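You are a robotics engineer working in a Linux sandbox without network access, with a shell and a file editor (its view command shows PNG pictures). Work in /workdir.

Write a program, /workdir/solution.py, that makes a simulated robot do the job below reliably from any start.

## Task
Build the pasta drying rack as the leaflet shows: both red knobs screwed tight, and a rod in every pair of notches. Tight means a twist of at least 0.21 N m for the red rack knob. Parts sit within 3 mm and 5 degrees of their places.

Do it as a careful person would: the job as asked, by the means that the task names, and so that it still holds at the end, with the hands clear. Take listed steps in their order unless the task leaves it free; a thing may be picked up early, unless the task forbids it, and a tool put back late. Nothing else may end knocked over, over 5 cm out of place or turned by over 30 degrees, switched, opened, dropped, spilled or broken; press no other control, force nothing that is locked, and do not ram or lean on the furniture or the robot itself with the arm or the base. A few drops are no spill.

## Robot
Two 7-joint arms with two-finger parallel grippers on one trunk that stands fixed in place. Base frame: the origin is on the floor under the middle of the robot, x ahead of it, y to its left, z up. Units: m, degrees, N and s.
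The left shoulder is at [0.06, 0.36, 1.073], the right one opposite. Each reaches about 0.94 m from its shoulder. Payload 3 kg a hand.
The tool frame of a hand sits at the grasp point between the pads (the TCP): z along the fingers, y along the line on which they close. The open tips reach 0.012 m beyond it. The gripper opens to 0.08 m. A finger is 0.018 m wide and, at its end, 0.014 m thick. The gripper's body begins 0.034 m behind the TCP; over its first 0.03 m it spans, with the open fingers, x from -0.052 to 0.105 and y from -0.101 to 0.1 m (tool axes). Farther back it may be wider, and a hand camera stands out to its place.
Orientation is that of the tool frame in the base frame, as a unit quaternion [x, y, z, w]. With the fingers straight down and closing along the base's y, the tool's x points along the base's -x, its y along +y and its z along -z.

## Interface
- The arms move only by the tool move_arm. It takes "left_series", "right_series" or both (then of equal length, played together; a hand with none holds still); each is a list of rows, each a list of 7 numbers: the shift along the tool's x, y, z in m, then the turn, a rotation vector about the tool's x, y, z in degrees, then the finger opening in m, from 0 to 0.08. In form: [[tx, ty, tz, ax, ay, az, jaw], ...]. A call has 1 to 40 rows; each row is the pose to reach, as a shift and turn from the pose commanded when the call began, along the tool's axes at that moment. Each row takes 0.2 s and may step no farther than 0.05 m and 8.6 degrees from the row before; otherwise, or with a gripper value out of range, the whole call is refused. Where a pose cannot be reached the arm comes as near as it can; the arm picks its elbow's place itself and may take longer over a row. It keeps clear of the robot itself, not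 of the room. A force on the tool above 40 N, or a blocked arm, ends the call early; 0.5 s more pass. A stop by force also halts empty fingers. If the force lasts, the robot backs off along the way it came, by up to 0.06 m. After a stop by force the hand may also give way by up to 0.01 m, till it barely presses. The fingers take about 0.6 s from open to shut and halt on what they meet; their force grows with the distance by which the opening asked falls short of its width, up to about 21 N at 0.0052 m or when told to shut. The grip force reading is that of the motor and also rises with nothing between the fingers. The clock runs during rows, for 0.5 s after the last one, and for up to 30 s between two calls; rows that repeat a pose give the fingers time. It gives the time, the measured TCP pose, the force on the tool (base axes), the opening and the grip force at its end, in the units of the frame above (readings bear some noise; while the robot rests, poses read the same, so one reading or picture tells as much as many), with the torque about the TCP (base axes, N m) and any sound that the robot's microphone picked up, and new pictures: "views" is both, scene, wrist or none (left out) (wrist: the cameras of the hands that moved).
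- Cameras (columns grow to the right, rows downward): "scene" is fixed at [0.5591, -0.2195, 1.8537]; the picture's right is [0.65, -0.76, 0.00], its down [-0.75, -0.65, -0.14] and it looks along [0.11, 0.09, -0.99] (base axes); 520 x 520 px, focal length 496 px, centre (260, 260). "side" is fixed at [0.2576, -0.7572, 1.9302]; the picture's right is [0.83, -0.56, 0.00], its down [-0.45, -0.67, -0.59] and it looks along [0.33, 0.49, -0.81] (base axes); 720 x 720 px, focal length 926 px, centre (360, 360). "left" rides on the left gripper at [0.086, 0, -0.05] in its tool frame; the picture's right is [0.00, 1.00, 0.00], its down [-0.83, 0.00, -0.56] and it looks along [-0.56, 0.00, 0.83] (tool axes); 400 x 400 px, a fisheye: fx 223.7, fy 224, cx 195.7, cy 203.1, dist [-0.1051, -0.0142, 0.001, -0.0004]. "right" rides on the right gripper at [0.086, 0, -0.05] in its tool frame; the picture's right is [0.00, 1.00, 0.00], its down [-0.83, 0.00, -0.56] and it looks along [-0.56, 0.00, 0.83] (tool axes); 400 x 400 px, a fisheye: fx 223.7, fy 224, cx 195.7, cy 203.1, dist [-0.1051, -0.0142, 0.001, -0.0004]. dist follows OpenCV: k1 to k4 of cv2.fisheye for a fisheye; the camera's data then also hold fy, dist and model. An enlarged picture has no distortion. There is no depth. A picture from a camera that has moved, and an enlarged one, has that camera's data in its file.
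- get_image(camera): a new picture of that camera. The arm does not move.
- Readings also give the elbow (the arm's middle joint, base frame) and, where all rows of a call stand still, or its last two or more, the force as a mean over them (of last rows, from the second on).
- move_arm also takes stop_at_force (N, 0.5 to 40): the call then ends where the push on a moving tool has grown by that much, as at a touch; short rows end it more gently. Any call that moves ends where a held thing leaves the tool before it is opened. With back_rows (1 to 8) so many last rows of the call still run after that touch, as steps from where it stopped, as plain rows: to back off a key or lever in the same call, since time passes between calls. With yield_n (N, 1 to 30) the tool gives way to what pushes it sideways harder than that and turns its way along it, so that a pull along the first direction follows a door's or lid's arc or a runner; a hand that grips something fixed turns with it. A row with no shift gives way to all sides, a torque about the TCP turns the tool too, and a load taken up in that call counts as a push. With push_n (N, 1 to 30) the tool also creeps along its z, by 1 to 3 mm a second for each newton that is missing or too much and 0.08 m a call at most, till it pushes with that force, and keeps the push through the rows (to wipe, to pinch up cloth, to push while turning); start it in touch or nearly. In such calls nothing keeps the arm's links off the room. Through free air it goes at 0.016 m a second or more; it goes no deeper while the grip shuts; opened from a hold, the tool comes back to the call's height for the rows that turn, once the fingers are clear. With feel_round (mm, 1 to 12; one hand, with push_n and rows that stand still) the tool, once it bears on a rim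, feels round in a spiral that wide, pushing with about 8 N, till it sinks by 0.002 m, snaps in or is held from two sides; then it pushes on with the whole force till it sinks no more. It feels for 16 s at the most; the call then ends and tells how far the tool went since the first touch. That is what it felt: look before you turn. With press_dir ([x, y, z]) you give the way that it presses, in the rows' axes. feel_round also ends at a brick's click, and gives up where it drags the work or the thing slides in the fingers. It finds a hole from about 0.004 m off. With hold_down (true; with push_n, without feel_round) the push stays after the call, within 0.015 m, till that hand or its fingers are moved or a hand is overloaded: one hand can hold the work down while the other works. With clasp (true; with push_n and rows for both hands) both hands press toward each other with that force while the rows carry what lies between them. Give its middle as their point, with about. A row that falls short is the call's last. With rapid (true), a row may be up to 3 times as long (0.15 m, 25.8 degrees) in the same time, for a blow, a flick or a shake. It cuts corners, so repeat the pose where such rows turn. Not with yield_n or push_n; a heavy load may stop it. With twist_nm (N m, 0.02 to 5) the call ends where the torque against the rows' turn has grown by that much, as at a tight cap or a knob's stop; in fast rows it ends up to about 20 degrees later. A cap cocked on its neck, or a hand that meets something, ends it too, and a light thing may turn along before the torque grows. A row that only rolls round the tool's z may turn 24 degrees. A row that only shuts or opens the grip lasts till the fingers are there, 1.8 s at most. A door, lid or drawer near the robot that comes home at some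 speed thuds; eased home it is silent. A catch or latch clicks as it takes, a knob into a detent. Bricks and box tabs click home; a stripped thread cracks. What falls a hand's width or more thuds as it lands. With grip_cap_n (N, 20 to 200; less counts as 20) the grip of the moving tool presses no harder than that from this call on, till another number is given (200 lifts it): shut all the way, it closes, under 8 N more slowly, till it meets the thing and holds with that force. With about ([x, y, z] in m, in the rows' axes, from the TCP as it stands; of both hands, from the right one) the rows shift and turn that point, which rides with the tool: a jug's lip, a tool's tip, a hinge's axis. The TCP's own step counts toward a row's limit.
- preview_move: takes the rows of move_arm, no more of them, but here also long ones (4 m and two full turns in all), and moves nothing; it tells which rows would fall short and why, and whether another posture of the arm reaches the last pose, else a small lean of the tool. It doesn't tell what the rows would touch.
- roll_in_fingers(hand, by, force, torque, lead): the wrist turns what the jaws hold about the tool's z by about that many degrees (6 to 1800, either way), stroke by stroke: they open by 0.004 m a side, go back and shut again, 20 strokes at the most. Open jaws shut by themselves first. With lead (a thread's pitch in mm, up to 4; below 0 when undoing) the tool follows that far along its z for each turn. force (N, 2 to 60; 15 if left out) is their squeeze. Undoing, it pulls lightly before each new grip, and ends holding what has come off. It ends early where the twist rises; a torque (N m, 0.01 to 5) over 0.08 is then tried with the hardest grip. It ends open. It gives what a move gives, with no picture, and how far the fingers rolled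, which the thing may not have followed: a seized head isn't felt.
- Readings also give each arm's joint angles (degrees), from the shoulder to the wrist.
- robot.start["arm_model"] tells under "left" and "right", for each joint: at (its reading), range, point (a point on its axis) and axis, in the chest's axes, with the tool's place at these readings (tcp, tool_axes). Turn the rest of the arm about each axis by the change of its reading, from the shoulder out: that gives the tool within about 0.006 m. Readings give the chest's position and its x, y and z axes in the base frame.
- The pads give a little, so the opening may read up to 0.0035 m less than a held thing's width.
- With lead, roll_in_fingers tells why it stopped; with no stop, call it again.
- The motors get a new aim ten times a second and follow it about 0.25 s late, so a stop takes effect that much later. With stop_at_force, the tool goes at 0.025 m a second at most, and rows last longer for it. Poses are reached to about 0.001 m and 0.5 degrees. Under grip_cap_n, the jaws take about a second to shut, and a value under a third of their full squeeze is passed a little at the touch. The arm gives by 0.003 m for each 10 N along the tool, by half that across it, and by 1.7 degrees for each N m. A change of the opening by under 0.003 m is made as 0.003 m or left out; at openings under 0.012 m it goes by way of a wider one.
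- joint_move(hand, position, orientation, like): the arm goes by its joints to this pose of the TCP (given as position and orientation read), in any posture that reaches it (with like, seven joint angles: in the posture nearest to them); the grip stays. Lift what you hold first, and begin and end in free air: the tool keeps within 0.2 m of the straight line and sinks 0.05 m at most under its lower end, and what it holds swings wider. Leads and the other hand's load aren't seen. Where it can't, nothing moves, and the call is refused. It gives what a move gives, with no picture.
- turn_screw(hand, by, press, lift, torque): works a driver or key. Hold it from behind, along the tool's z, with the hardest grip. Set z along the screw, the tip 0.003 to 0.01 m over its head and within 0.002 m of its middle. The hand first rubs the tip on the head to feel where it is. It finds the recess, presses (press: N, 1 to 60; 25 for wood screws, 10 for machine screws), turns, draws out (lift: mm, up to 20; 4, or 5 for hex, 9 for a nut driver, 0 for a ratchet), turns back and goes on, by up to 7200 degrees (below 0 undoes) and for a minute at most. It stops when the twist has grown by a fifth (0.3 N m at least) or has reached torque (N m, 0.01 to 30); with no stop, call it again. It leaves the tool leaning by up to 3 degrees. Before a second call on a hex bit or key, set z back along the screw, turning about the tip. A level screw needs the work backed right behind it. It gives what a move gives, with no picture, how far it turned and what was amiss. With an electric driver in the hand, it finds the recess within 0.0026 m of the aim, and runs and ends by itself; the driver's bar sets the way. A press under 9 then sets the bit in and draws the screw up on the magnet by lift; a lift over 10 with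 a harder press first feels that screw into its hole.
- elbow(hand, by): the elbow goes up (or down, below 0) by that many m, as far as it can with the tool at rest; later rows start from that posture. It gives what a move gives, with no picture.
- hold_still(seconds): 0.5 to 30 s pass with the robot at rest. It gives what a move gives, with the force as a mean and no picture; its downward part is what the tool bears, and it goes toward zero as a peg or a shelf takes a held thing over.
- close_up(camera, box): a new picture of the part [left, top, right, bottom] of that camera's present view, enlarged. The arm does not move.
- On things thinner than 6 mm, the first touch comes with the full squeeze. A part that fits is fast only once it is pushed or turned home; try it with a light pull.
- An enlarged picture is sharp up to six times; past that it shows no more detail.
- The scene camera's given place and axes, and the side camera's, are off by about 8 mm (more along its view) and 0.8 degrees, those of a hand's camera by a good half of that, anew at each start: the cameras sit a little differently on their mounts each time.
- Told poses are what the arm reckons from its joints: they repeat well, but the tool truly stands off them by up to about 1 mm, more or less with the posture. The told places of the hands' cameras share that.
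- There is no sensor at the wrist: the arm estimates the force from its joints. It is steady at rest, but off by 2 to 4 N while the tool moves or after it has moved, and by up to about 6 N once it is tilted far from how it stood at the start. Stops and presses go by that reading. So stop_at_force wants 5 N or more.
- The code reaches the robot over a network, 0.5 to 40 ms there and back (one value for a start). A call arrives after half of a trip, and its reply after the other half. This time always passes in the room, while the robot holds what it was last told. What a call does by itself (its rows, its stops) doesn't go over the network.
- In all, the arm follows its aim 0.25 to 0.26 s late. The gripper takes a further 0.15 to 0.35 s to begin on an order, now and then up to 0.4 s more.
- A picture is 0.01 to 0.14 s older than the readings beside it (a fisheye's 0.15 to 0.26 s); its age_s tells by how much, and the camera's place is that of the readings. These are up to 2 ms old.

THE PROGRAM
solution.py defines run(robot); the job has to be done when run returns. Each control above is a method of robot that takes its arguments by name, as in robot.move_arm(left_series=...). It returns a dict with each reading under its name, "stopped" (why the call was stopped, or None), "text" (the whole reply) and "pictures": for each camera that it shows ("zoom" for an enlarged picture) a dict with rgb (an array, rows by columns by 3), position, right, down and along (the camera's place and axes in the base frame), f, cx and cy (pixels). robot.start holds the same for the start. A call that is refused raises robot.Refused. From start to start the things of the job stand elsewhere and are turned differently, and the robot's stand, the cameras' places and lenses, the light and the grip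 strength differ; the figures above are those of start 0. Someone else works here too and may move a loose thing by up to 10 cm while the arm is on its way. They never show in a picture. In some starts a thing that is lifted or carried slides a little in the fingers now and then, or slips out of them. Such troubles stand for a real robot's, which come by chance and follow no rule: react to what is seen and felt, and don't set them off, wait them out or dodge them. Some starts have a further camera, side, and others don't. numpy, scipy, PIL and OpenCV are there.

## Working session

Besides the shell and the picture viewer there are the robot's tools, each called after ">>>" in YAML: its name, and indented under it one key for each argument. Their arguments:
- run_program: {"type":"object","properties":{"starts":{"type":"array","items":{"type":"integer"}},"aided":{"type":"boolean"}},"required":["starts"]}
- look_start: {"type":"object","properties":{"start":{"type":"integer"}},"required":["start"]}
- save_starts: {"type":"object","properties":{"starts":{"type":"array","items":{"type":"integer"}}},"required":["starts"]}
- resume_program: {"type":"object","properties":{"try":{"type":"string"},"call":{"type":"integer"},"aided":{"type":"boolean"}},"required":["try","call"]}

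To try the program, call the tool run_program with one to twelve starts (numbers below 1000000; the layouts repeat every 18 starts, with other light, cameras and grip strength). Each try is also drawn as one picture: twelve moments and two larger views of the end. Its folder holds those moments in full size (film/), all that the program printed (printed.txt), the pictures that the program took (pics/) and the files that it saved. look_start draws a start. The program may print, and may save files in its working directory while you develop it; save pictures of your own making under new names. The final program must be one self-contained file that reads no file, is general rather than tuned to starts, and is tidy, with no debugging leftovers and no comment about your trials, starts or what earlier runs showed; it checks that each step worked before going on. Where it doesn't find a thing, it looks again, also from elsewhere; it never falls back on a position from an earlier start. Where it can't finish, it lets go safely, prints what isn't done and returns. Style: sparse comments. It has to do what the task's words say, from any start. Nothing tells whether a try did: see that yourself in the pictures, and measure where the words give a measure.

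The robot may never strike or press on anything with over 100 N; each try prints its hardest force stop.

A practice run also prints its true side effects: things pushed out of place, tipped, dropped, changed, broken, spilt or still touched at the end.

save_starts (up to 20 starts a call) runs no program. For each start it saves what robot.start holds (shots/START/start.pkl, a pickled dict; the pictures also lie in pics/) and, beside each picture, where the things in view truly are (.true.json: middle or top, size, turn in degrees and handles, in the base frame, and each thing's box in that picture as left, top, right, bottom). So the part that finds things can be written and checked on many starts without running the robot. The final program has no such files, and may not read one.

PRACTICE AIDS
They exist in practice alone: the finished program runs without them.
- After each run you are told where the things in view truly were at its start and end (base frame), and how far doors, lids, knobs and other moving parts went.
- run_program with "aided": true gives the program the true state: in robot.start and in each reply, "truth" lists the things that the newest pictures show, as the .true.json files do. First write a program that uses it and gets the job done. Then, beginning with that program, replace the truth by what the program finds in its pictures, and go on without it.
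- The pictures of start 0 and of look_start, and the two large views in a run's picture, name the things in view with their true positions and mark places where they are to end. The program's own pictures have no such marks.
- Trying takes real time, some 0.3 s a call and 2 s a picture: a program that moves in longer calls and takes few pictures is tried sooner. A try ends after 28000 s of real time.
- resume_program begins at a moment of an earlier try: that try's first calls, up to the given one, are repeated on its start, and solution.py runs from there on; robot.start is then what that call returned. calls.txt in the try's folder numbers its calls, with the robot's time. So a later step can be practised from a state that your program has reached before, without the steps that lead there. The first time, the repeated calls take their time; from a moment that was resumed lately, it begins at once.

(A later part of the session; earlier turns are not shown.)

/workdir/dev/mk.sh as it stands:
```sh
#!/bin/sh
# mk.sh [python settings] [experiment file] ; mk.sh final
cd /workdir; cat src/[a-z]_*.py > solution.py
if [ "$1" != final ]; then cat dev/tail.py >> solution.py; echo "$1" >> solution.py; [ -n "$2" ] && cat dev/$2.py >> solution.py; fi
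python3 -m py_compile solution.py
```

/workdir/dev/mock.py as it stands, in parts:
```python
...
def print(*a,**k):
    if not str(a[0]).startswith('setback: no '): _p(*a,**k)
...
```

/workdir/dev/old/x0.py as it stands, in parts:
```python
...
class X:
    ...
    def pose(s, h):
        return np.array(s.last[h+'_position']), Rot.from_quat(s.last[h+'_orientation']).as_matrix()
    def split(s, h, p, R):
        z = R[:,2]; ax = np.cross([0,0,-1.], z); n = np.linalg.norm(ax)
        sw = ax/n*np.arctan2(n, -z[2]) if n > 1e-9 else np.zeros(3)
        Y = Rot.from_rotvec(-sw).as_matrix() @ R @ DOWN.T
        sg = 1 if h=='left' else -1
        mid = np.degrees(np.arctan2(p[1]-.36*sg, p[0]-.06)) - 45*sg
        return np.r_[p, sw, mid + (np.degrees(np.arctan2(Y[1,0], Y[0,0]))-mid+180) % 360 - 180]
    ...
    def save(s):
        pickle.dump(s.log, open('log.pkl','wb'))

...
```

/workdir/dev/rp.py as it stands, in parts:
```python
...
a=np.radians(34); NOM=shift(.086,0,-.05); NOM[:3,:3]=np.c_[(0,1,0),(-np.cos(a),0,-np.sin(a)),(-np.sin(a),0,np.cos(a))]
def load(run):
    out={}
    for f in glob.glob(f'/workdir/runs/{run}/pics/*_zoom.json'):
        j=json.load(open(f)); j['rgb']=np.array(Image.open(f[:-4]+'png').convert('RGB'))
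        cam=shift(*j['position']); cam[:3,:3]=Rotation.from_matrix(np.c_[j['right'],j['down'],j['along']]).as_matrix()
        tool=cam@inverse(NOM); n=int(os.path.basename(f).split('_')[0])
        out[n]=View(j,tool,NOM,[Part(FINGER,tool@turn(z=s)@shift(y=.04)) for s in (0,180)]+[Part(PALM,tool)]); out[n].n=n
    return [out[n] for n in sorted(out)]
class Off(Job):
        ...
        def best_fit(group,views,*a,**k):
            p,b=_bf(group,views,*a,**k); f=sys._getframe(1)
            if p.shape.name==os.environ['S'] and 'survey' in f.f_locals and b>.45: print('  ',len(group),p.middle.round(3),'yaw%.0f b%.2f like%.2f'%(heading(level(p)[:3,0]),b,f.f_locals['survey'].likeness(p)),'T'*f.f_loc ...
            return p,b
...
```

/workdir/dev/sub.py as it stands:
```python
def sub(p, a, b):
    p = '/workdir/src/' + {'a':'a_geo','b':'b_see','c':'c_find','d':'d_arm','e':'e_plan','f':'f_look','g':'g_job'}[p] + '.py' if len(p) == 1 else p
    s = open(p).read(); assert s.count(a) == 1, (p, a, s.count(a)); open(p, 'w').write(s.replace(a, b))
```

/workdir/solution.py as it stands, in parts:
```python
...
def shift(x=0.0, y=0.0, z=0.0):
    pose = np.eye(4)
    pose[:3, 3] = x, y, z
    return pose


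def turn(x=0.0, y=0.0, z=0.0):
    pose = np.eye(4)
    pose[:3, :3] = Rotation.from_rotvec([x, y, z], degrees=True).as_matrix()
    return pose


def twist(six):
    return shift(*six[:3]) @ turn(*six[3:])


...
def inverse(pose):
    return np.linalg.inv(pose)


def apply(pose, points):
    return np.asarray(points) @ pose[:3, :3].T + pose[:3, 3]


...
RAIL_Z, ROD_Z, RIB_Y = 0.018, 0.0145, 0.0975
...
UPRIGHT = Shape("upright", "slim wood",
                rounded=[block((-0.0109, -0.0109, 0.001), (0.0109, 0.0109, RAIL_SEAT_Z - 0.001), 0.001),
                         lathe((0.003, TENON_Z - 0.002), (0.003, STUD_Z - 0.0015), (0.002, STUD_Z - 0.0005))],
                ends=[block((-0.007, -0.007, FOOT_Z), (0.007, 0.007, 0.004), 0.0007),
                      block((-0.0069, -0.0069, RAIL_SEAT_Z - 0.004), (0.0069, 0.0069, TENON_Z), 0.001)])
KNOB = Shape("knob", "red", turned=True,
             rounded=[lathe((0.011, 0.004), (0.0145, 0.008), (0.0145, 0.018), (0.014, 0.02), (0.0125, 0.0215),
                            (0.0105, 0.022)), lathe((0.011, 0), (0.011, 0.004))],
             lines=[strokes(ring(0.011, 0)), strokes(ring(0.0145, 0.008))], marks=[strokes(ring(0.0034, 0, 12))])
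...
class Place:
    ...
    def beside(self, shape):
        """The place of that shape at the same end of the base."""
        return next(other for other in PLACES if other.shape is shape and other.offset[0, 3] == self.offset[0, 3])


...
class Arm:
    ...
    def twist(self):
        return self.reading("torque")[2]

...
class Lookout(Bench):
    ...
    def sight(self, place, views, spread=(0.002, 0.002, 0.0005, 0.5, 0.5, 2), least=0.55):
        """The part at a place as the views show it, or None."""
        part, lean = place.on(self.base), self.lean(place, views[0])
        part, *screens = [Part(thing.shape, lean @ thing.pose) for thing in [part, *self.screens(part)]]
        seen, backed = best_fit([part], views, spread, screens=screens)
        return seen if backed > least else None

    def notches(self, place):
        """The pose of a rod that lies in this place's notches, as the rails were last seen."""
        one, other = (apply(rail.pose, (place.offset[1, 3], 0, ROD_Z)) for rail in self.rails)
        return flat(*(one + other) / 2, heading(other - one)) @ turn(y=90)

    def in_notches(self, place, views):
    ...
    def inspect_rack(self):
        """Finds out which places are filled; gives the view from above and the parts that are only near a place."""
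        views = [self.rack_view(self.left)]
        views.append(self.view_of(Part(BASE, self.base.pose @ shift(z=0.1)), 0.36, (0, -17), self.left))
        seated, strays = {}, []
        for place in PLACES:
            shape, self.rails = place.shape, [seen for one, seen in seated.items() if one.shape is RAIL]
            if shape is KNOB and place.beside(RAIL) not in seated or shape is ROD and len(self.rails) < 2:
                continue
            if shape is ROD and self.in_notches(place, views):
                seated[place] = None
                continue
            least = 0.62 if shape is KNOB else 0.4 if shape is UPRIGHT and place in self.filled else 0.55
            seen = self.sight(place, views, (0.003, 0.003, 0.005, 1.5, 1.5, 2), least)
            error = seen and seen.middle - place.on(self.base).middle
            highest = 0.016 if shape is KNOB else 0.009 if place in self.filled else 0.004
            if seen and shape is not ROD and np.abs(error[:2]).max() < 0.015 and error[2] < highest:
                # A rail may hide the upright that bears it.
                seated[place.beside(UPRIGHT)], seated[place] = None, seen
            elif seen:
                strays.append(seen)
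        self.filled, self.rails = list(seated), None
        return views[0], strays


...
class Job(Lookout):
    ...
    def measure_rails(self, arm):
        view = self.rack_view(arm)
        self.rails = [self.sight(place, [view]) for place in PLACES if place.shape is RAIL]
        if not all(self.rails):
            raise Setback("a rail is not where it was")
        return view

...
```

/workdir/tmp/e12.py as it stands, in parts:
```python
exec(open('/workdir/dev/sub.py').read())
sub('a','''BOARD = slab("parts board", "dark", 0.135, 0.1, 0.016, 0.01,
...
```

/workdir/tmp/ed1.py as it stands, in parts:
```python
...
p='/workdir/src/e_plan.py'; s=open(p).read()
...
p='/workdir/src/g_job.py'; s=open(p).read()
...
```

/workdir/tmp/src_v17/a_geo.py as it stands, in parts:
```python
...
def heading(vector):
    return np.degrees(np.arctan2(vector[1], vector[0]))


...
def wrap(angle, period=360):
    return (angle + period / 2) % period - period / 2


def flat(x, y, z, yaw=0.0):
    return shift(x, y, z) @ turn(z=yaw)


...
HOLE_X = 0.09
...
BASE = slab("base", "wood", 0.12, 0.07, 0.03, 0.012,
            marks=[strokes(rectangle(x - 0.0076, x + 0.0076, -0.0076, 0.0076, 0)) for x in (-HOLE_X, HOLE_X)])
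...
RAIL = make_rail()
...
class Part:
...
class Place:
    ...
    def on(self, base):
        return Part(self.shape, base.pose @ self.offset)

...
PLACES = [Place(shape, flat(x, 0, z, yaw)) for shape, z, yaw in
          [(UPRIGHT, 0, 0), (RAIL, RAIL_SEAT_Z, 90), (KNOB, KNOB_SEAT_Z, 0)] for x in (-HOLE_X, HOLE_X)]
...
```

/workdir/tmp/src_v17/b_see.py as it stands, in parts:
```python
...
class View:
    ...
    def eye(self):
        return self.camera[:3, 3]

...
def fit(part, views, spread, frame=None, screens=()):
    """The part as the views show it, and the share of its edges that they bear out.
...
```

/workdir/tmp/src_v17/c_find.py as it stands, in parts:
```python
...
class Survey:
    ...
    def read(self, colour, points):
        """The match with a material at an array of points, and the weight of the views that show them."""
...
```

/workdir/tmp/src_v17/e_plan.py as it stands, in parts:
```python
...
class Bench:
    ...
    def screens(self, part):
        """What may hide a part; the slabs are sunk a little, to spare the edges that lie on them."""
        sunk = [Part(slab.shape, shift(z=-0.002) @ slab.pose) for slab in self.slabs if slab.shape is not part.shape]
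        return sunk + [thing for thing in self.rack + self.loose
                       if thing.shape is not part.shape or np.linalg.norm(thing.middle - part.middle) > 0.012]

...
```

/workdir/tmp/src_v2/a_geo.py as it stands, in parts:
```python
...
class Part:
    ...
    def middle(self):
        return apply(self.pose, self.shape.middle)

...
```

```bash
cd /workdir && cat > tmp/t10.py <<'EOF'
exec(open('/workdir/dev/rp.py').read().split('def setup')[0])
ENDS={'059_start130':(.684,.088,-77),'059_start131':(.726,.048,-99),'059_start132':(.699,.09,-132),'059_start135':(.73,.014,60),'055_start120':(.72,.039,-115),'055_start118':(.675,-.011,83),'055_start122':(.699,-.035,-125),'059_start133':(.705,.079,-134)}
for run in sys.argv[1:]:
    x,y,yaw=ENDS[run]; V=[v for v in load(run) if v.eye[2]>1.18 and v.camera[2,2]<-.98 and np.hypot(v.eye[0]-x,v.eye[1]-y)<.03]
    out=[]
    for v in V:
        base=Part(BASE,flat(x,y,.77,yaw)); rack=[p.on(base) for p in PLACES[:6]]
        base,b=fit(base,[v],(.004,.004,.003,0,0,1),screens=rack); base,b=fit(base,[v],(.001,.001,.001,0,0,.5),screens=rack)
        R=[best_fit([p.on(base)],[v],(.003,.003,.003,.5,.5,3)) for p in PLACES[2:4]]
        e=[wrap(heading(r.pose[:3,0])-heading(p.on(base).pose[:3,0]),180) for (r,_),p in zip(R,PLACES[2:4])]
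        out.append('%d(%s %.2f) %.1f/%.1f'%(v.n,'%.1f'%heading(base.pose[:3,0]),b,*e))
    print(run[-3:],' | '.join(out),flush=True)
EOF
timeout 500 python tmp/t10.py 059_start131 059_start132 059_start135 055_start120 055_start118 055_start122 059_start133
```

```text
131 518(-98.6 0.88) -0.7/1.9 | 528(-98.6 0.91) -0.7/1.1 | 537(-98.6 0.93) -0.7/-0.5 | 540(-98.6 0.93) -0.7/-0.5 | 550(-98.5 0.90) -1.3/-0.6 | 559(-98.6 0.91) -2.1/-0.5 | 568(-98.5 0.93) -0.5/-0.5 | 573(-98.5 0.81) -0.3/-0.8 | 595(-98.5 0.84) -0.3/-0.8 | 617(-98.5 0.85) -0.5/-0.9 | 638(-98.6 0.85) -0.7/-0.4 | 660(-98.6 0.82) -1.1/-0.4 | 681(-98.6 0.80) -1.6/-0.3 | 706(-98.6 0.79) -2.1/-0.4 | 728(-98.4 0.89) -1.5/-0.9 | 753(-98.5 0.89) -1.7/-0.5 | 761(-98.3 0.93) -1.7/-0.9 | 783(-98.5 0.86) -1.9/-0.9 | 787(-98.5 0.96) -1.8/-0.5
132 438(-132.2 0.95) -0.6/-0.5 | 441(-132.2 0.95) -0.6/-0.4 | 450(-132.2 0.93) -0.6/0.7 | 454(-132.1 0.86) -0.4/0.4 | 478(-132.1 0.87) -0.5/0.3 | 503(-132.1 0.89) -0.4/0.2 | 524(-132.1 0.85) -0.7/0.4 | 546(-132.2 0.83) -1.1/0.1 | 574(-132.2 0.83) -1.0/0.1 | 596(-132.2 0.82) -1.5/0.1 | 617(-131.8 0.96) -1.5/-0.8 | 641(-131.8 0.93) -1.4/-0.7 | 645(-132.2 0.93) -1.2/-0.2
135 484(59.9 0.87) 0.9/3.2 | 493(60.0 0.84) 0.8/0.6 | 496(59.9 0.84) 0.9/0.7 | 505(59.9 0.88) 0.6/0.7 | 510(60.2 0.92) 0.6/0.5 | 534(59.9 0.87) 0.8/1.2 | 556(60.0 0.90) 0.6/1.1 | 581(59.8 0.84) 1.1/1.4 | 604(60.1 0.86) 0.7/1.2 | 629(59.9 0.81) 0.9/1.5 | 654(60.4 0.90) 0.2/1.6 | 678(60.2 0.85) 0.6/1.8 | 699(60.3 0.91) 0.4/1.7 | 703(59.9 0.74) 0.6/2.1
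120 499(-115.5 0.73) -1.2/-1.8 | 508(-114.9 0.56) -1.8/-4.3 | 518(-115.6 0.61) -0.6/-1.9 | 527(-115.4 0.77) -0.9/-1.2 | 536(-115.2 0.80) -1.1/-1.5 | 539(-115.6 0.63) -0.7/-1.2 | 549(-115.5 0.68) -0.5/-1.1 | 553(-115.2 0.94) -0.4/-1.2 | 575(-115.2 0.94) -0.4/-1.2 | 596(-115.1 0.95) -0.5/-1.3 | 618(-115.2 0.95) -0.4/-1.0 | 641(-115.2 0.93) -0.5/-0.9 | 667(-115.1 0.96) -0.6/-0.9 | 688(-115.2 0.95) -0.5/-1.3 | 715(-115.2 0.97) -0.5/-1.4 | 736(-115.2 0.95) -0.6/-1.5 | 740(-114.9 0.77) -1.2/-1.9
118 469(82.6 0.71) -2.5/-3.4 | 567(82.5 0.74) -2.5/-3.1 | 576(82.5 0.77) -1.7/-2.9 | 586(82.5 0.73) -1.9/-2.8 | 595(82.5 0.85) -0.6/-2.9 | 599(82.7 0.75) -0.5/-3.0 | 608(82.7 0.83) -0.3/-2.0 | 618(82.7 0.85) -0.3/-1.1 | 627(82.8 0.81) -0.6/-0.8 | 631(82.5 0.80) -0.4/-0.9 | 653(82.5 0.92) -0.4/-0.8 | 676(82.6 0.84) -0.4/-0.9 | 696(82.7 0.83) -0.4/-1.2 | 735(82.8 0.92) -0.5/-1.0 | 748(82.5 0.94) -0.3/-1.0 | 771(82.6 0.87) -0.3/-1.2 | 793(82.6 0.87) -0.5/-1.5 | 818(82.6 0.86) -0.6/-1.1 | 843(82.5 0.75) -0.4/-1.0 | 868(82.5 0.76) -0.4/-1.0 | 872(82.9 0.79) -0.8/-1.1
122 478(-125.1 0.76) 1.6/-0.3 | 488(-125.0 0.78) 0.7/-0.2 | 491(-125.0 0.79) 0.7/-0.2 | 495(-125.4 0.84) 0.6/-0.5 | 514(-125.4 0.90) 0.5/-0.7 | 539(-125.5 0.82) 0.6/-0.7 | 566(-125.5 0.88) 0.5/-0.6 | 585(-125.5 0.74) 0.5/-0.6 | 609(-125.4 0.80) 0.5/-0.7 | 632(-125.4 0.82) 0.4/-0.7 | 656(-125.2 0.80) 0.2/-1.0 | 684(-125.1 0.72) 0.2/-0.9 | 688(-125.0 0.74) 0.7/-0.6
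133 631(-133.8 0.90) 0.8/-0.8 | 640(-133.9 0.88) -0.7/-0.8 | 649(-133.6 0.87) 0.6/-1.0 | 652(-133.7 0.92) 0.7/-1.0 | 662(-133.7 0.87) 0.7/0.5 | 666(-134.1 0.93) 0.7/0.2 | 688(-134.1 0.94) 0.5/0.3 | 713(-134.2 0.94) 0.5/0.3 | 738(-134.1 0.96) 0.4/0.6 | 762(-134.2 0.95) 0.5/0.4 | 790(-134.1 0.94) 0.3/0.6 | 811(-134.1 0.92) 0.5/0.3 | 833(-134.0 0.84) 0.2/0.2 | 855(-134.0 0.84) 0.1/0.1 | 860(-133.6 0.87) 0.1/0.4
```

```bash
cd /workdir && cat > tmp/t11.py <<'EOF'
exec(open('/workdir/dev/rp.py').read().split('def setup')[0])
print('rail half width',RAIL.high[1],'head starts at 0.1055 (r 6.2), 0.107 (r 7.5); rail outer face',HOLE_X+RAIL.high[1])
x,y,yaw=(.726,.048,-99); V=[v for v in load('059_start131') if v.n in (681,706,728,753,761,783)]
for v in V:
    job=Off.__new__(Off); job.board=job.tray=None; job.loose=[]
    base=Part(BASE,flat(x,y,.77,yaw)); rack=[p.on(base) for p in PLACES[:6]]
    base,b=fit(base,[v],(.004,.004,.003,0,0,1),screens=rack); job.base=base
    job.filled=PLACES[:6]+[p for p in PLACES[6:] if p.on(base).middle[0]>0.63]
    out=[]
    for p in PLACES[2:4]:
        part,lean=p.on(base),job.lean(p,v)
        part,*screens=[Part(t.shape,lean@t.pose) for t in [part,*job.screens(part)]]
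        out.append([round(float(best_fit([part],[v],(0.002,0.002,0.0005,0.5,0.5,2),screens=screens)[1]),2) for _ in range(4)]+['lean %.1f'%part.tilt])
    print(v.n,v.eye.round(2),out)
from PIL import Image
Image.fromarray(np.hstack([cv2.resize(v.rgb,(600,600),interpolation=cv2.INTER_CUBIC) for v in V[1:3]])).save('/workdir/tmp/a.png')
EOF
timeout 300 python tmp/t11.py
```

```text
rail half width 0.0128 head starts at 0.1055 (r 6.2), 0.107 (r 7.5); rail outer face 0.1028
681 [0.73 0.05 1.21] [[0.67, 0.69, 0.69, 0.68, 'lean 1.0'], [0.86, 0.86, 0.86, 0.85, 'lean 1.0']]
706 [0.73 0.05 1.21] [[0.62, 0.62, 0.63, 0.61, 'lean 1.1'], [0.87, 0.88, 0.88, 0.88, 'lean 1.1']]
728 [0.73 0.05 1.28] [[0.6, 0.6, 0.6, 0.59, 'lean 0.8'], [0.7, 0.69, 0.69, 0.7, 'lean 0.8']]
753 [0.73 0.05 1.28] [[0.65, 0.64, 0.61, 0.64, 'lean 0.5'], [0.76, 0.74, 0.76, 0.76, 'lean 0.5']]
761 [0.73 0.05 1.28] [[0.62, 0.63, 0.61, 0.62, 'lean 0.6'], [0.72, 0.73, 0.72, 0.72, 'lean 0.6']]
783 [0.73 0.05 1.2 ] [[0.6, 0.61, 0.6, 0.6, 'lean 0.6'], [0.9, 0.91, 0.91, 0.92, 'lean 0.6']]
```

```bash
cd /workdir && python - <<'EOF'
exec(open('/workdir/dev/sub.py').read())
sub('f','''        """The pose of a rod that lies in this place's notches, as the rails were last seen."""
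        one, other = (apply(rail.pose, (place.offset[1, 3], 0, ROD_Z)) for rail in self.rails)
        return flat(*(one + other) / 2, heading(other - one)) @ turn(y=90)
''','''        """The pose of a rod in this place's notches, as the rails were last seen; it evens out half of their twist."""
        one, other = (apply(rail.pose, (place.offset[1, 3], 0, ROD_Z)) for rail in self.rails)
        pose = flat(*(one + other) / 2, heading(other - one))
        askew = apply(inverse(pose), np.mean([rail.middle for rail in self.rails], axis=0))[0]
        return pose @ shift(x=np.clip(askew / 2, -0.0012, 0.0012)) @ turn(y=90)
''')
sub('f','''            least = 0.62 if shape is KNOB else 0.4 if shape is UPRIGHT and place in self.filled else 0.55
''','''            fixed = place in self.filled and (shape is UPRIGHT or shape is RAIL and place.beside(KNOB) in self.filled)
            least = 0.62 if shape is KNOB else 0.4 if fixed else 0.55
''')
sub('g','self.sight(place, [view]) for place in PLACES if place.shape is RAIL]','self.sight(place, [view], least=0.45) for place in PLACES if place.shape is RAIL]')
EOF
awk 'length>120' src/*.py; (N=32 timeout 280 python dev/mock.py "range(2,4)" | cut -c1-60 > tmp/o1.txt &) ; timeout 400 python tmp/t7.py 054_start127 054_start125; sleep 25; cat tmp/o1.txt; sh dev/mk.sh final; rm -rf tmp/src_v18; cp -r src tmp/src_v18; cp solution.py tmp/final_v18.py; diff tmp/final_v17.py solution.py | grep -c '^>'
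```

```text
054_start127 present 40 lowest [0.61 0.64 0.64 0.64] y [1.4 1.6 1.6] x [1.3 1.3 1.4] | absent highest [0.52 0.54 0.54] near [0.49 0.52 0.54] rail err [1.  1.2]
054_start125 present 36 lowest [0.73 0.73 0.74 0.75] y [1.9 2.1 2.1] x [1.3 1.3 1.4] | absent highest [0.52 0.52 0.54] near [0.35 0.36 0.37] rail err [2.8 2.9]
7
```

```bash
cd /workdir && sleep 20; cat tmp/o1.txt; cmp solution.py tmp/final_v18.py && echo final-in-place
```

```text
2 OK cpu 19 sim 435 short 0.000 slack 0.015 knoL25>46@0.68,0
3 OK cpu 16 sim 460 short 0.000 slack 0.015 knoL47>25@0.65,0
final-in-place
```

>>> run_program:
  starts: [136,137,138,139,140,141,142,143,144,145]
  aided: false

```text
start 136: the program ran to its end; ended at 1191 s after 738 calls; force stops 0; side effects: none; picture: runs/060_start136/film.png
truly, at the start (base frame, m): pasta rack base middle [0.781, -0.066, 0.755], turned 138.0 degrees; pasta rack upright middle [0.836, 0.222, 0.843], turned -90.0 degrees; notched rail middle [0.835, 0.37, 0.765], turned 73.0 degrees; pasta rack upright middle [0.766, 0.222, 0.843], turned -90.0 degrees; notched rail middle [0.751, 0.294, 0.765], turned -90.0 degrees; drying rod middle [0.663, -0.365, 0.76], turned 177.0 degrees; drying rod middle [0.692, -0.367, 0.76], turned -3.0 degrees; drying rod middle [0.723, -0.369, 0.76], turned 177.0 degrees; drying rod middle [0.753, -0.371, 0.76], turned 177.0 degrees; drying rod middle [0.783, -0.373, 0.76], turned 177.0 degrees; drying rod middle [0.813, -0.374, 0.76], turned 177.0 degrees; drying rod middle [0.842, -0.376, 0.76], turned -3.0 degrees; drying rod middle [0.873, -0.378, 0.76], turned 177.0 degrees; red rack knob middle [0.701, 0.221, 0.767], turned -90.0 degrees; red rack knob middle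 [0.785, 0.142, 0.751], turned 62.0 degrees; rod board middle [0.767, -0.372, 0.752], turned -93.0 degrees
truly, at the end (base frame, m): pasta rack base middle [0.698, -0.014, 0.755], turned 63.0 degrees; pasta rack upright middle [0.658, -0.094, 0.85], turned -116.0 degrees; notched rail middle [0.739, 0.066, 0.929], turned 65.0 degrees; pasta rack upright middle [0.739, 0.066, 0.85], turned 152.0 degrees; notched rail middle [0.658, -0.094, 0.929], turned -116.0 degrees; drying rod middle [0.795, -0.062, 0.934], turned 153.0 degrees; drying rod middle [0.772, -0.05, 0.934], turned -27.0 degrees; drying rod middle [0.749, -0.039, 0.934], turned -27.0 degrees; drying rod middle [0.726, -0.027, 0.934], turned -27.0 degrees; drying rod middle [0.672, -0.001, 0.934], turned 153.0 degrees; drying rod middle [0.648, 0.011, 0.934], turned -27.0 degrees; drying rod middle [0.625, 0.022, 0.934], turned -27.0 degrees; drying rod middle [0.602, 0.034, 0.934], turned -27.0 degrees; red rack knob middle [0.658, -0.094, 0.949], turned -129.0 degrees; red rack knob middle [0.739, 0.066, 0.949], turned 9.0 degrees; orange tea towel middle [0.718, -0.677, 0.761], its own corners [[0.66, -0.575, 0.741], [0.747, -0.606, 0.741], [0.809, -0.623, 0.741], [0.709, -0.787, 0.741]], 25% lying open
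the rack is built

start 137: the program ran to its end; ended at 1236 s after 705 calls; force stops 0; side effects: none; picture: runs/060_start137/film.png
truly, at the start (base frame, m): pasta rack base middle [0.783, 0.102, 0.755], turned 27.0 degrees; pasta rack upright middle [0.855, 0.37, 0.843], turned -90.0 degrees; notched rail middle [0.77, 0.5, 0.765], turned -90.0 degrees; pasta rack upright middle [0.785, 0.37, 0.843], turned -90.0 degrees; notched rail middle [0.77, 0.442, 0.765], turned -90.0 degrees; drying rod middle [0.663, -0.224, 0.76], turned 179.0 degrees; drying rod middle [0.692, -0.225, 0.76], turned -1.0 degrees; drying rod middle [0.723, -0.225, 0.76], turned 179.0 degrees; drying rod middle [0.753, -0.225, 0.76], turned 179.0 degrees; drying rod middle [0.783, -0.226, 0.76], turned 179.0 degrees; drying rod middle [0.813, -0.226, 0.76], turned 179.0 degrees; drying rod middle [0.842, -0.226, 0.76], turned -1.0 degrees; drying rod middle [0.873, -0.227, 0.76], turned 179.0 degrees; red rack knob middle [0.72, 0.37, 0.767], turned -90.0 degrees; red rack knob middle [0.637, 0.38, 0.767], turned 78.0 degrees; rod board middle [0.767, -0.225, 0.752], turned -91.0 degrees
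truly, at the end (base frame, m): pasta rack base middle [0.703, 0.078, 0.755], turned 26.0 degrees; pasta rack upright middle [0.784, 0.118, 0.851], turned -155.0 degrees; notched rail middle [0.622, 0.039, 0.929], turned -155.0 degrees; pasta rack upright middle [0.622, 0.039, 0.85], turned -153.0 degrees; notched rail middle [0.784, 0.118, 0.929], turned -153.0 degrees; drying rod middle [0.654, 0.175, 0.934], turned 116.0 degrees; drying rod middle [0.667, 0.152, 0.934], turned 116.0 degrees; drying rod middle [0.678, 0.129, 0.934], turned 116.0 degrees; drying rod middle [0.69, 0.105, 0.934], turned 116.0 degrees; drying rod middle [0.716, 0.051, 0.934], turned 116.0 degrees; drying rod middle [0.727, 0.028, 0.934], turned 116.0 degrees; drying rod middle [0.739, 0.005, 0.934], turned -64.0 degrees; drying rod middle [0.75, -0.019, 0.934], turned 116.0 degrees; red rack knob middle [0.622, 0.039, 0.949], turned -137.0 degrees; red rack knob middle [0.784, 0.118, 0.949], turned 35.0 degrees; orange tea towel middle [0.718, -0.527, 0.761], its own corners [[0.66, -0.425, 0.741], [0.747, -0.456, 0.741], [0.809, -0.473, 0.741], [0.709, -0.637, 0.741]], 25% lying open
setback: one rod was not found
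setback: one rod was not found
the rack is built

start 138: the program ran to its end; ended at 1085 s after 626 calls; force stops 0; side effects: none; picture: runs/060_start138/film.png
truly, at the start (base frame, m): pasta rack base middle [0.756, 0.021, 0.755], turned -110.0 degrees; pasta rack upright middle [0.855, 0.32, 0.843], turned -90.0 degrees; notched rail middle [0.765, 0.486, 0.764], turned 73.0 degrees; pasta rack upright middle [0.785, 0.32, 0.843], turned -90.0 degrees; notched rail middle [0.786, 0.391, 0.765], turned -93.0 degrees; drying rod middle [0.666, -0.27, 0.76], turned 180.0 degrees; drying rod middle [0.694, -0.27, 0.76], turned 0.0 degrees; drying rod middle [0.726, -0.27, 0.76], turned 180.0 degrees; drying rod middle [0.756, -0.27, 0.76], turned 180.0 degrees; drying rod middle [0.786, -0.27, 0.76], turned 180.0 degrees; drying rod middle [0.816, -0.27, 0.76], turned 180.0 degrees; drying rod middle [0.844, -0.27, 0.76], turned 0.0 degrees; drying rod middle [0.876, -0.27, 0.76], turned 180.0 degrees; red rack knob middle [0.726, 0.241, 0.751], turned 106.0 degrees; red rack knob middle [0.599, 0.311, 0.751], turned -18.0 degrees; rod board middle [0.77, -0.27, 0.752], turned -90.0 degrees
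truly, at the end (base frame, m): pasta rack base middle [0.726, 0.039, 0.755], turned -122.0 degrees; pasta rack upright middle [0.679, -0.037, 0.85], turned 150.0 degrees; notched rail middle [0.679, -0.037, 0.929], turned 58.0 degrees; pasta rack upright middle [0.774, 0.116, 0.85], turned -121.0 degrees; notched rail middle [0.774, 0.115, 0.929], turned -122.0 degrees; drying rod middle [0.818, -0.019, 0.934], turned 148.0 degrees; drying rod middle [0.797, -0.004, 0.934], turned -32.0 degrees; drying rod middle [0.774, 0.01, 0.934], turned -32.0 degrees; drying rod middle [0.752, 0.024, 0.934], turned -32.0 degrees; drying rod middle [0.701, 0.056, 0.934], turned 148.0 degrees; drying rod middle [0.679, 0.07, 0.934], turned -32.0 degrees; drying rod middle [0.657, 0.083, 0.934], turned -32.0 degrees; drying rod middle [0.636, 0.097, 0.934], turned -32.0 degrees; red rack knob middle [0.679, -0.037, 0.949], turned -149.0 degrees; red rack knob middle [0.774, 0.116, 0.949], turned 42.0 degrees; orange tea towel middle [0.718, -0.577, 0.761], its own corners [[0.66, -0.475, 0.741], [0.747, -0.506, 0.741], [0.809, -0.523, 0.741], [0.709, -0.687, 0.741]], 25% lying open
the rack is built

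start 139: the program ran to its end; ended at 1098 s after 644 calls; force stops 0; side effects: none; picture: runs/060_start139/film.png
truly, at the start (base frame, m): pasta rack base middle [0.785, 0.088, 0.755], turned -30.0 degrees; pasta rack upright middle [0.855, 0.37, 0.843], turned -90.0 degrees; notched rail middle [0.797, 0.514, 0.765], turned 76.0 degrees; pasta rack upright middle [0.785, 0.37, 0.843], turned -90.0 degrees; notched rail middle [0.77, 0.442, 0.765], turned -90.0 degrees; drying rod middle [0.662, -0.248, 0.76], turned -179.0 degrees; drying rod middle [0.691, -0.247, 0.76], turned 1.0 degrees; drying rod middle [0.722, -0.246, 0.76], turned -179.0 degrees; drying rod middle [0.752, -0.246, 0.76], turned -179.0 degrees; drying rod middle [0.782, -0.245, 0.76], turned -179.0 degrees; drying rod middle [0.812, -0.244, 0.76], turned -179.0 degrees; drying rod middle [0.841, -0.244, 0.76], turned 1.0 degrees; drying rod middle [0.872, -0.243, 0.76], turned -179.0 degrees; red rack knob middle [0.821, 0.288, 0.751], turned 164.0 degrees; red rack knob middle [0.622, 0.323, 0.751], turned -113.0 degrees; pasta rack parts board middle [0.77, 0.43, 0.752], turned -90.0 degrees
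truly, at the end (base frame, m): pasta rack base middle [0.702, 0.059, 0.755], turned 34.0 degrees; pasta rack upright middle [0.777, 0.11, 0.85], turned -147.0 degrees; notched rail middle [0.628, 0.008, 0.929], turned 34.0 degrees; pasta rack upright middle [0.628, 0.008, 0.85], turned -54.0 degrees; notched rail middle [0.777, 0.11, 0.929], turned -146.0 degrees; drying rod middle [0.765, -0.03, 0.934], turned 124.0 degrees; drying rod middle [0.75, -0.008, 0.934], turned -56.0 degrees; drying rod middle [0.735, 0.013, 0.934], turned -56.0 degrees; drying rod middle [0.72, 0.034, 0.934], turned -56.0 degrees; drying rod middle [0.687, 0.085, 0.934], turned 124.0 degrees; drying rod middle [0.672, 0.107, 0.934], turned 124.0 degrees; drying rod middle [0.657, 0.128, 0.934], turned -56.0 degrees; drying rod middle [0.644, 0.15, 0.934], turned 124.0 degrees; red rack knob middle [0.628, 0.008, 0.949], turned -32.0 degrees; red rack knob middle [0.777, 0.11, 0.949], turned 170.0 degrees; orange tea towel middle [0.718, -0.527, 0.761], its own corners [[0.66, -0.425, 0.741], [0.747, -0.456, 0.741], [0.809, -0.473, 0.741], [0.709, -0.637, 0.741]], 25% lying open
setback: a rod missed its notches
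the rack is built

start 140: the program ran to its end; ended at 1016 s after 620 calls; force stops 0; side effects: none; picture: runs/060_start140/film.png
truly, at the start (base frame, m): pasta rack base middle [0.783, -0.031, 0.755], turned 157.0 degrees; pasta rack upright middle [0.82, 0.222, 0.843], turned -89.0 degrees; notched rail middle [0.753, 0.37, 0.765], turned -99.0 degrees; pasta rack upright middle [0.75, 0.22, 0.843], turned -89.0 degrees; notched rail middle [0.734, 0.292, 0.765], turned -89.0 degrees; drying rod middle [0.664, -0.369, 0.76], turned -179.0 degrees; drying rod middle [0.693, -0.369, 0.76], turned 1.0 degrees; drying rod middle [0.724, -0.368, 0.76], turned -179.0 degrees; drying rod middle [0.754, -0.368, 0.76], turned -179.0 degrees; drying rod middle [0.784, -0.368, 0.76], turned -179.0 degrees; drying rod middle [0.814, -0.367, 0.76], turned -179.0 degrees; drying rod middle [0.843, -0.367, 0.76], turned 1.0 degrees; drying rod middle [0.874, -0.367, 0.76], turned -179.0 degrees; red rack knob middle [0.685, 0.219, 0.767], turned -89.0 degrees; red rack knob middle [0.63, 0.217, 0.767], turned -89.0 degrees; pasta rack parts board middle [0.734, 0.28, 0.752], turned -89.0 degrees
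truly, at the end (base frame, m): pasta rack base middle [0.701, -0.023, 0.755], turned -124.0 degrees; pasta rack upright middle [0.752, 0.051, 0.85], turned -33.0 degrees; notched rail middle [0.65, -0.098, 0.929], turned -124.0 degrees; pasta rack upright middle [0.65, -0.098, 0.85], turned -126.0 degrees; notched rail middle [0.752, 0.051, 0.929], turned -125.0 degrees; drying rod middle [0.79, -0.083, 0.934], turned 146.0 degrees; drying rod middle [0.769, -0.069, 0.934], turned -34.0 degrees; drying rod middle [0.748, -0.054, 0.934], turned -34.0 degrees; drying rod middle [0.726, -0.04, 0.934], turned -34.0 degrees; drying rod middle [0.676, -0.006, 0.934], turned 146.0 degrees; drying rod middle [0.655, 0.009, 0.934], turned -34.0 degrees; drying rod middle [0.633, 0.024, 0.934], turned -34.0 degrees; drying rod middle [0.612, 0.039, 0.934], turned -34.0 degrees; red rack knob middle [0.65, -0.098, 0.949], turned -119.0 degrees; red rack knob middle [0.752, 0.051, 0.949], turned -98.0 degrees; orange tea towel middle [0.718, -0.677, 0.761], its own corners [[0.66, -0.575, 0.741], [0.747, -0.606, 0.741], [0.809, -0.623, 0.741], [0.709, -0.787, 0.741]], 25% lying open
setback: the rod is not where it was
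the rack is built

start 141: the program ran to its end; ended at 1378 s after 832 calls; force stops 0; side effects: none; picture: runs/060_start141/film.png
truly, at the start (base frame, m): pasta rack base middle [0.806, 0.081, 0.755], turned 140.0 degrees; pasta rack upright middle [0.854, 0.318, 0.843], turned -95.0 degrees; notched rail middle [0.78, 0.455, 0.765], turned -95.0 degrees; pasta rack upright middle [0.784, 0.324, 0.843], turned -95.0 degrees; notched rail middle [0.775, 0.397, 0.765], turned -95.0 degrees; drying rod middle [0.664, -0.289, 0.76], turned 174.0 degrees; drying rod middle [0.692, -0.292, 0.76], turned -6.0 degrees; drying rod middle [0.723, -0.296, 0.76], turned 174.0 degrees; drying rod middle [0.753, -0.299, 0.76], turned 174.0 degrees; drying rod middle [0.783, -0.302, 0.76], turned 174.0 degrees; drying rod middle [0.813, -0.306, 0.76], turned 174.0 degrees; drying rod middle [0.841, -0.309, 0.76], turned -6.0 degrees; drying rod middle [0.872, -0.312, 0.76], turned 174.0 degrees; red rack knob middle [0.658, 0.363, 0.767], turned 74.0 degrees; red rack knob middle [0.781, 0.266, 0.753], turned -138.0 degrees; rod board middle [0.767, -0.301, 0.752], turned -96.0 degrees
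truly, at the end (base frame, m): pasta rack base middle [0.713, 0.054, 0.755], turned -145.0 degrees; pasta rack upright middle [0.787, 0.106, 0.85], turned -145.0 degrees; notched rail middle [0.64, 0.002, 0.929], turned -144.0 degrees; pasta rack upright middle [0.64, 0.002, 0.85], turned -56.0 degrees; notched rail middle [0.787, 0.106, 0.929], turned -144.0 degrees; drying rod middle [0.776, -0.034, 0.934], turned 125.0 degrees; drying rod middle [0.762, -0.012, 0.934], turned -55.0 degrees; drying rod middle [0.746, 0.009, 0.934], turned -55.0 degrees; drying rod middle [0.731, 0.03, 0.934], turned -55.0 degrees; drying rod middle [0.697, 0.079, 0.934], turned 125.0 degrees; drying rod middle [0.681, 0.1, 0.934], turned -55.0 degrees; drying rod middle [0.667, 0.121, 0.934], turned 125.0 degrees; drying rod middle [0.65, 0.141, 0.934], turned -55.0 degrees; red rack knob middle [0.787, 0.106, 0.949], turned 0.0 degrees; red rack knob middle [0.64, 0.002, 0.949], turned 125.0 degrees; orange tea towel middle [0.718, -0.577, 0.761], its own corners [[0.66, -0.475, 0.741], [0.747, -0.506, 0.741], [0.809, -0.523, 0.741], [0.709, -0.687, 0.741]], 25% lying open
setback: the knob has slipped
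setback: stopped in row 1 (left hand): the held thing left the tool; the commanded pose is now the measured one
setback: the fingers met something beside the rod
setback: the fingers met something beside the rod
the rack is built

start 142: the program ran to its end; ended at 1145 s after 724 calls; force stops 0; side effects: none; picture: runs/060_start142/film.png
truly, at the start (base frame, m): pasta rack base middle [0.705, 0.031, 0.755], turned -35.0 degrees; pasta rack upright middle [0.849, 0.314, 0.843], turned -88.0 degrees; notched rail middle [0.76, 0.442, 0.765], turned -88.0 degrees; pasta rack upright middle [0.779, 0.312, 0.843], turned -88.0 degrees; notched rail middle [0.761, 0.384, 0.765], turned -88.0 degrees; drying rod middle [0.662, -0.281, 0.76], turned -180.0 degrees; drying rod middle [0.691, -0.28, 0.76], turned 0.0 degrees; drying rod middle [0.722, -0.28, 0.76], turned -180.0 degrees; drying rod middle [0.752, -0.28, 0.76], turned -180.0 degrees; drying rod middle [0.782, -0.28, 0.76], turned -180.0 degrees; drying rod middle [0.812, -0.28, 0.76], turned -180.0 degrees; drying rod middle [0.841, -0.279, 0.76], turned 0.0 degrees; drying rod middle [0.872, -0.279, 0.76], turned -180.0 degrees; red rack knob middle [0.829, 0.235, 0.751], turned -156.0 degrees; red rack knob middle [0.675, 0.212, 0.753], turned 50.0 degrees
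truly, at the end (base frame, m): pasta rack base middle [0.681, 0.055, 0.755], turned -67.0 degrees; pasta rack upright middle [0.716, -0.028, 0.85], turned -156.0 degrees; notched rail middle [0.716, -0.028, 0.929], turned -67.0 degrees; pasta rack upright middle [0.646, 0.138, 0.85], turned -157.0 degrees; notched rail middle [0.646, 0.138, 0.929], turned -68.0 degrees; drying rod middle [0.78, 0.097, 0.934], turned 23.0 degrees; drying rod middle [0.757, 0.086, 0.934], turned 23.0 degrees; drying rod middle [0.733, 0.077, 0.934], turned 23.0 degrees; drying rod middle [0.709, 0.066, 0.934], turned 23.0 degrees; drying rod middle [0.653, 0.043, 0.934], turned -157.0 degrees; drying rod middle [0.629, 0.033, 0.934], turned 23.0 degrees; drying rod middle [0.605, 0.023, 0.934], turned 23.0 degrees; drying rod middle [0.582, 0.013, 0.934], turned 23.0 degrees; red rack knob middle [0.646, 0.138, 0.949], turned 119.0 degrees; red rack knob middle [0.716, -0.028, 0.949], turned -113.0 degrees; orange tea towel middle [0.718, -0.577, 0.761], its own corners [[0.66, -0.475, 0.741], [0.747, -0.506, 0.741], [0.809, -0.523, 0.741], [0.709, -0.687, 0.741]], 25% lying open
the rack is built

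start 143: the program ran to its end; ended at 1070 s after 660 calls; force stops 0; side effects: none; picture: runs/060_start143/film.png
truly, at the start (base frame, m): pasta rack base middle [0.734, 0.119, 0.755], turned -8.0 degrees; pasta rack upright middle [0.82, 0.314, 0.843], turned -93.0 degrees; notched rail middle [0.811, 0.436, 0.765], turned 87.0 degrees; pasta rack upright middle [0.75, 0.317, 0.843], turned -93.0 degrees; notched rail middle [0.664, 0.375, 0.765], turned 90.0 degrees; drying rod middle [0.664, -0.279, 0.76], turned -179.0 degrees; drying rod middle [0.693, -0.279, 0.76], turned 1.0 degrees; drying rod middle [0.724, -0.278, 0.76], turned -179.0 degrees; drying rod middle [0.754, -0.277, 0.76], turned -179.0 degrees; drying rod middle [0.784, -0.277, 0.76], turned -179.0 degrees; drying rod middle [0.814, -0.276, 0.76], turned -179.0 degrees; drying rod middle [0.843, -0.275, 0.76], turned 1.0 degrees; drying rod middle [0.874, -0.275, 0.76], turned -179.0 degrees; red rack knob middle [0.697, 0.297, 0.767], turned -26.0 degrees; red rack knob middle [0.633, 0.298, 0.767], turned 62.0 degrees; rod board middle [0.768, -0.277, 0.752], turned -89.0 degrees
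truly, at the end (base frame, m): pasta rack base middle [0.699, 0.078, 0.755], turned 53.0 degrees; pasta rack upright middle [0.752, 0.15, 0.85], turned -36.0 degrees; notched rail middle [0.645, 0.006, 0.929], turned 53.0 degrees; pasta rack upright middle [0.645, 0.006, 0.85], turned -128.0 degrees; notched rail middle [0.752, 0.15, 0.929], turned 52.0 degrees; drying rod middle [0.785, 0.013, 0.934], turned -37.0 degrees; drying rod middle [0.764, 0.029, 0.934], turned -37.0 degrees; drying rod middle [0.744, 0.044, 0.934], turned -37.0 degrees; drying rod middle [0.723, 0.06, 0.934], turned -37.0 degrees; drying rod middle [0.675, 0.096, 0.934], turned 143.0 degrees; drying rod middle [0.655, 0.112, 0.934], turned -37.0 degrees; drying rod middle [0.634, 0.128, 0.934], turned -37.0 degrees; drying rod middle [0.614, 0.144, 0.934], turned -37.0 degrees; red rack knob middle [0.645, 0.006, 0.949], turned -48.0 degrees; red rack knob middle [0.752, 0.15, 0.949], turned 37.0 degrees; orange tea towel middle [0.718, -0.577, 0.761], its own corners [[0.66, -0.475, 0.741], [0.747, -0.506, 0.741], [0.809, -0.523, 0.741], [0.709, -0.687, 0.741]], 25% lying open
the rack is built

start 144: the program ran to its end; ended at 1224 s after 756 calls; force stops 0; side effects: none; picture: runs/060_start144/film.png
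truly, at the start (base frame, m): pasta rack base middle [0.736, -0.028, 0.755], turned 82.0 degrees; pasta rack upright middle [0.837, 0.214, 0.843], turned -94.0 degrees; notched rail middle [0.732, 0.366, 0.765], turned 94.0 degrees; pasta rack upright middle [0.768, 0.219, 0.843], turned -94.0 degrees; notched rail middle [0.757, 0.292, 0.765], turned -94.0 degrees; drying rod middle [0.669, -0.424, 0.76], turned -165.0 degrees; drying rod middle [0.697, -0.416, 0.76], turned 15.0 degrees; drying rod middle [0.727, -0.409, 0.76], turned -165.0 degrees; drying rod middle [0.756, -0.401, 0.76], turned -165.0 degrees; drying rod middle [0.785, -0.393, 0.76], turned -165.0 degrees; drying rod middle [0.814, -0.386, 0.76], turned -165.0 degrees; drying rod middle [0.842, -0.378, 0.76], turned 15.0 degrees; drying rod middle [0.872, -0.37, 0.76], turned -165.0 degrees; red rack knob middle [0.683, 0.143, 0.751], turned 153.0 degrees; red rack knob middle [0.752, 0.152, 0.753], turned -162.0 degrees
truly, at the end (base frame, m): pasta rack base middle [0.713, -0.023, 0.755], turned 68.0 degrees; pasta rack upright middle [0.68, -0.107, 0.85], turned 160.0 degrees; notched rail middle [0.68, -0.107, 0.929], turned 68.0 degrees; pasta rack upright middle [0.747, 0.06, 0.85], turned 160.0 degrees; notched rail middle [0.746, 0.06, 0.929], turned -113.0 degrees; drying rod middle [0.814, -0.063, 0.934], turned 158.0 degrees; drying rod middle [0.79, -0.054, 0.934], turned -22.0 degrees; drying rod middle [0.765, -0.044, 0.934], turned -22.0 degrees; drying rod middle [0.741, -0.034, 0.934], turned -22.0 degrees; drying rod middle [0.685, -0.011, 0.934], turned 158.0 degrees; drying rod middle [0.661, -0.002, 0.934], turned -22.0 degrees; drying rod middle [0.637, 0.008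, 0.934], turned -22.0 degrees; drying rod middle [0.613, 0.017, 0.934], turned -22.0 degrees; red rack knob middle [0.68, -0.107, 0.949], turned 126.0 degrees; red rack knob middle [0.747, 0.06, 0.949], turned -149.0 degrees; orange tea towel middle [0.718, -0.677, 0.761], its own corners [[0.66, -0.575, 0.741], [0.747, -0.606, 0.741], [0.809, -0.623, 0.741], [0.709, -0.787, 0.741]], 25% lying open
setback: stopped in row 4 (right hand): the held thing left the tool; the commanded pose is now the measured one
the rack is built

start 145: the program ran to its end; ended at 1179 s after 704 calls; force stops 0; side effects: none; picture: runs/060_start145/film.png
truly, at the start (base frame, m): pasta rack base middle [0.749, 0.098, 0.755], turned 105.0 degrees; pasta rack upright middle [0.845, 0.344, 0.843], turned -110.0 degrees; notched rail middle [0.809, 0.495, 0.765], turned -110.0 degrees; pasta rack upright middle [0.779, 0.368, 0.843], turned -110.0 degrees; notched rail middle [0.789, 0.441, 0.765], turned -110.0 degrees; drying rod middle [0.667, -0.202, 0.76], turned 170.0 degrees; drying rod middle [0.695, -0.207, 0.76], turned -10.0 degrees; drying rod middle [0.726, -0.212, 0.76], turned 170.0 degrees; drying rod middle [0.755, -0.217, 0.76], turned 170.0 degrees; drying rod middle [0.785, -0.222, 0.76], turned 170.0 degrees; drying rod middle [0.814, -0.227, 0.76], turned 170.0 degrees; drying rod middle [0.843, -0.232, 0.76], turned -10.0 degrees; drying rod middle [0.874, -0.237, 0.76], turned 170.0 degrees; red rack knob middle [0.671, 0.324, 0.751], turned 94.0 degrees; red rack knob middle [0.744, 0.314, 0.753], turned -23.0 degrees; rod board middle [0.77, -0.219, 0.752], turned -100.0 degrees
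truly, at the end (base frame, m): pasta rack base middle [0.689, 0.098, 0.755], turned 95.0 degrees; pasta rack upright middle [0.696, 0.009, 0.85], turned -173.0 degrees; notched rail middle [0.682, 0.188, 0.929], turned -87.0 degrees; pasta rack upright middle [0.682, 0.188, 0.85], turned -175.0 degrees; notched rail middle [0.696, 0.009, 0.929], turned -86.0 degrees; drying rod middle [0.797, 0.105, 0.934], turned 5.0 degrees; drying rod middle [0.771, 0.104, 0.934], turned 5.0 degrees; drying rod middle [0.745, 0.103, 0.934], turned 5.0 degrees; drying rod middle [0.719, 0.101, 0.934], turned 5.0 degrees; drying rod middle [0.659, 0.097, 0.934], turned -175.0 degrees; drying rod middle [0.633, 0.095, 0.934], turned 5.0 degrees; drying rod middle [0.607, 0.093, 0.934], turned 5.0 degrees; drying rod middle [0.582, 0.091, 0.934], turned 5.0 degrees; red rack knob middle [0.696, 0.009, 0.949], turned -87.0 degrees; red rack knob middle [0.682, 0.188, 0.949], turned -28.0 degrees; orange tea towel middle [0.718, -0.527, 0.761], its own corners [[0.66, -0.425, 0.741], [0.747, -0.456, 0.741], [0.809, -0.473, 0.741], [0.709, -0.637, 0.741]], 25% lying open
setback: the knob has slipped
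the rack is built
```

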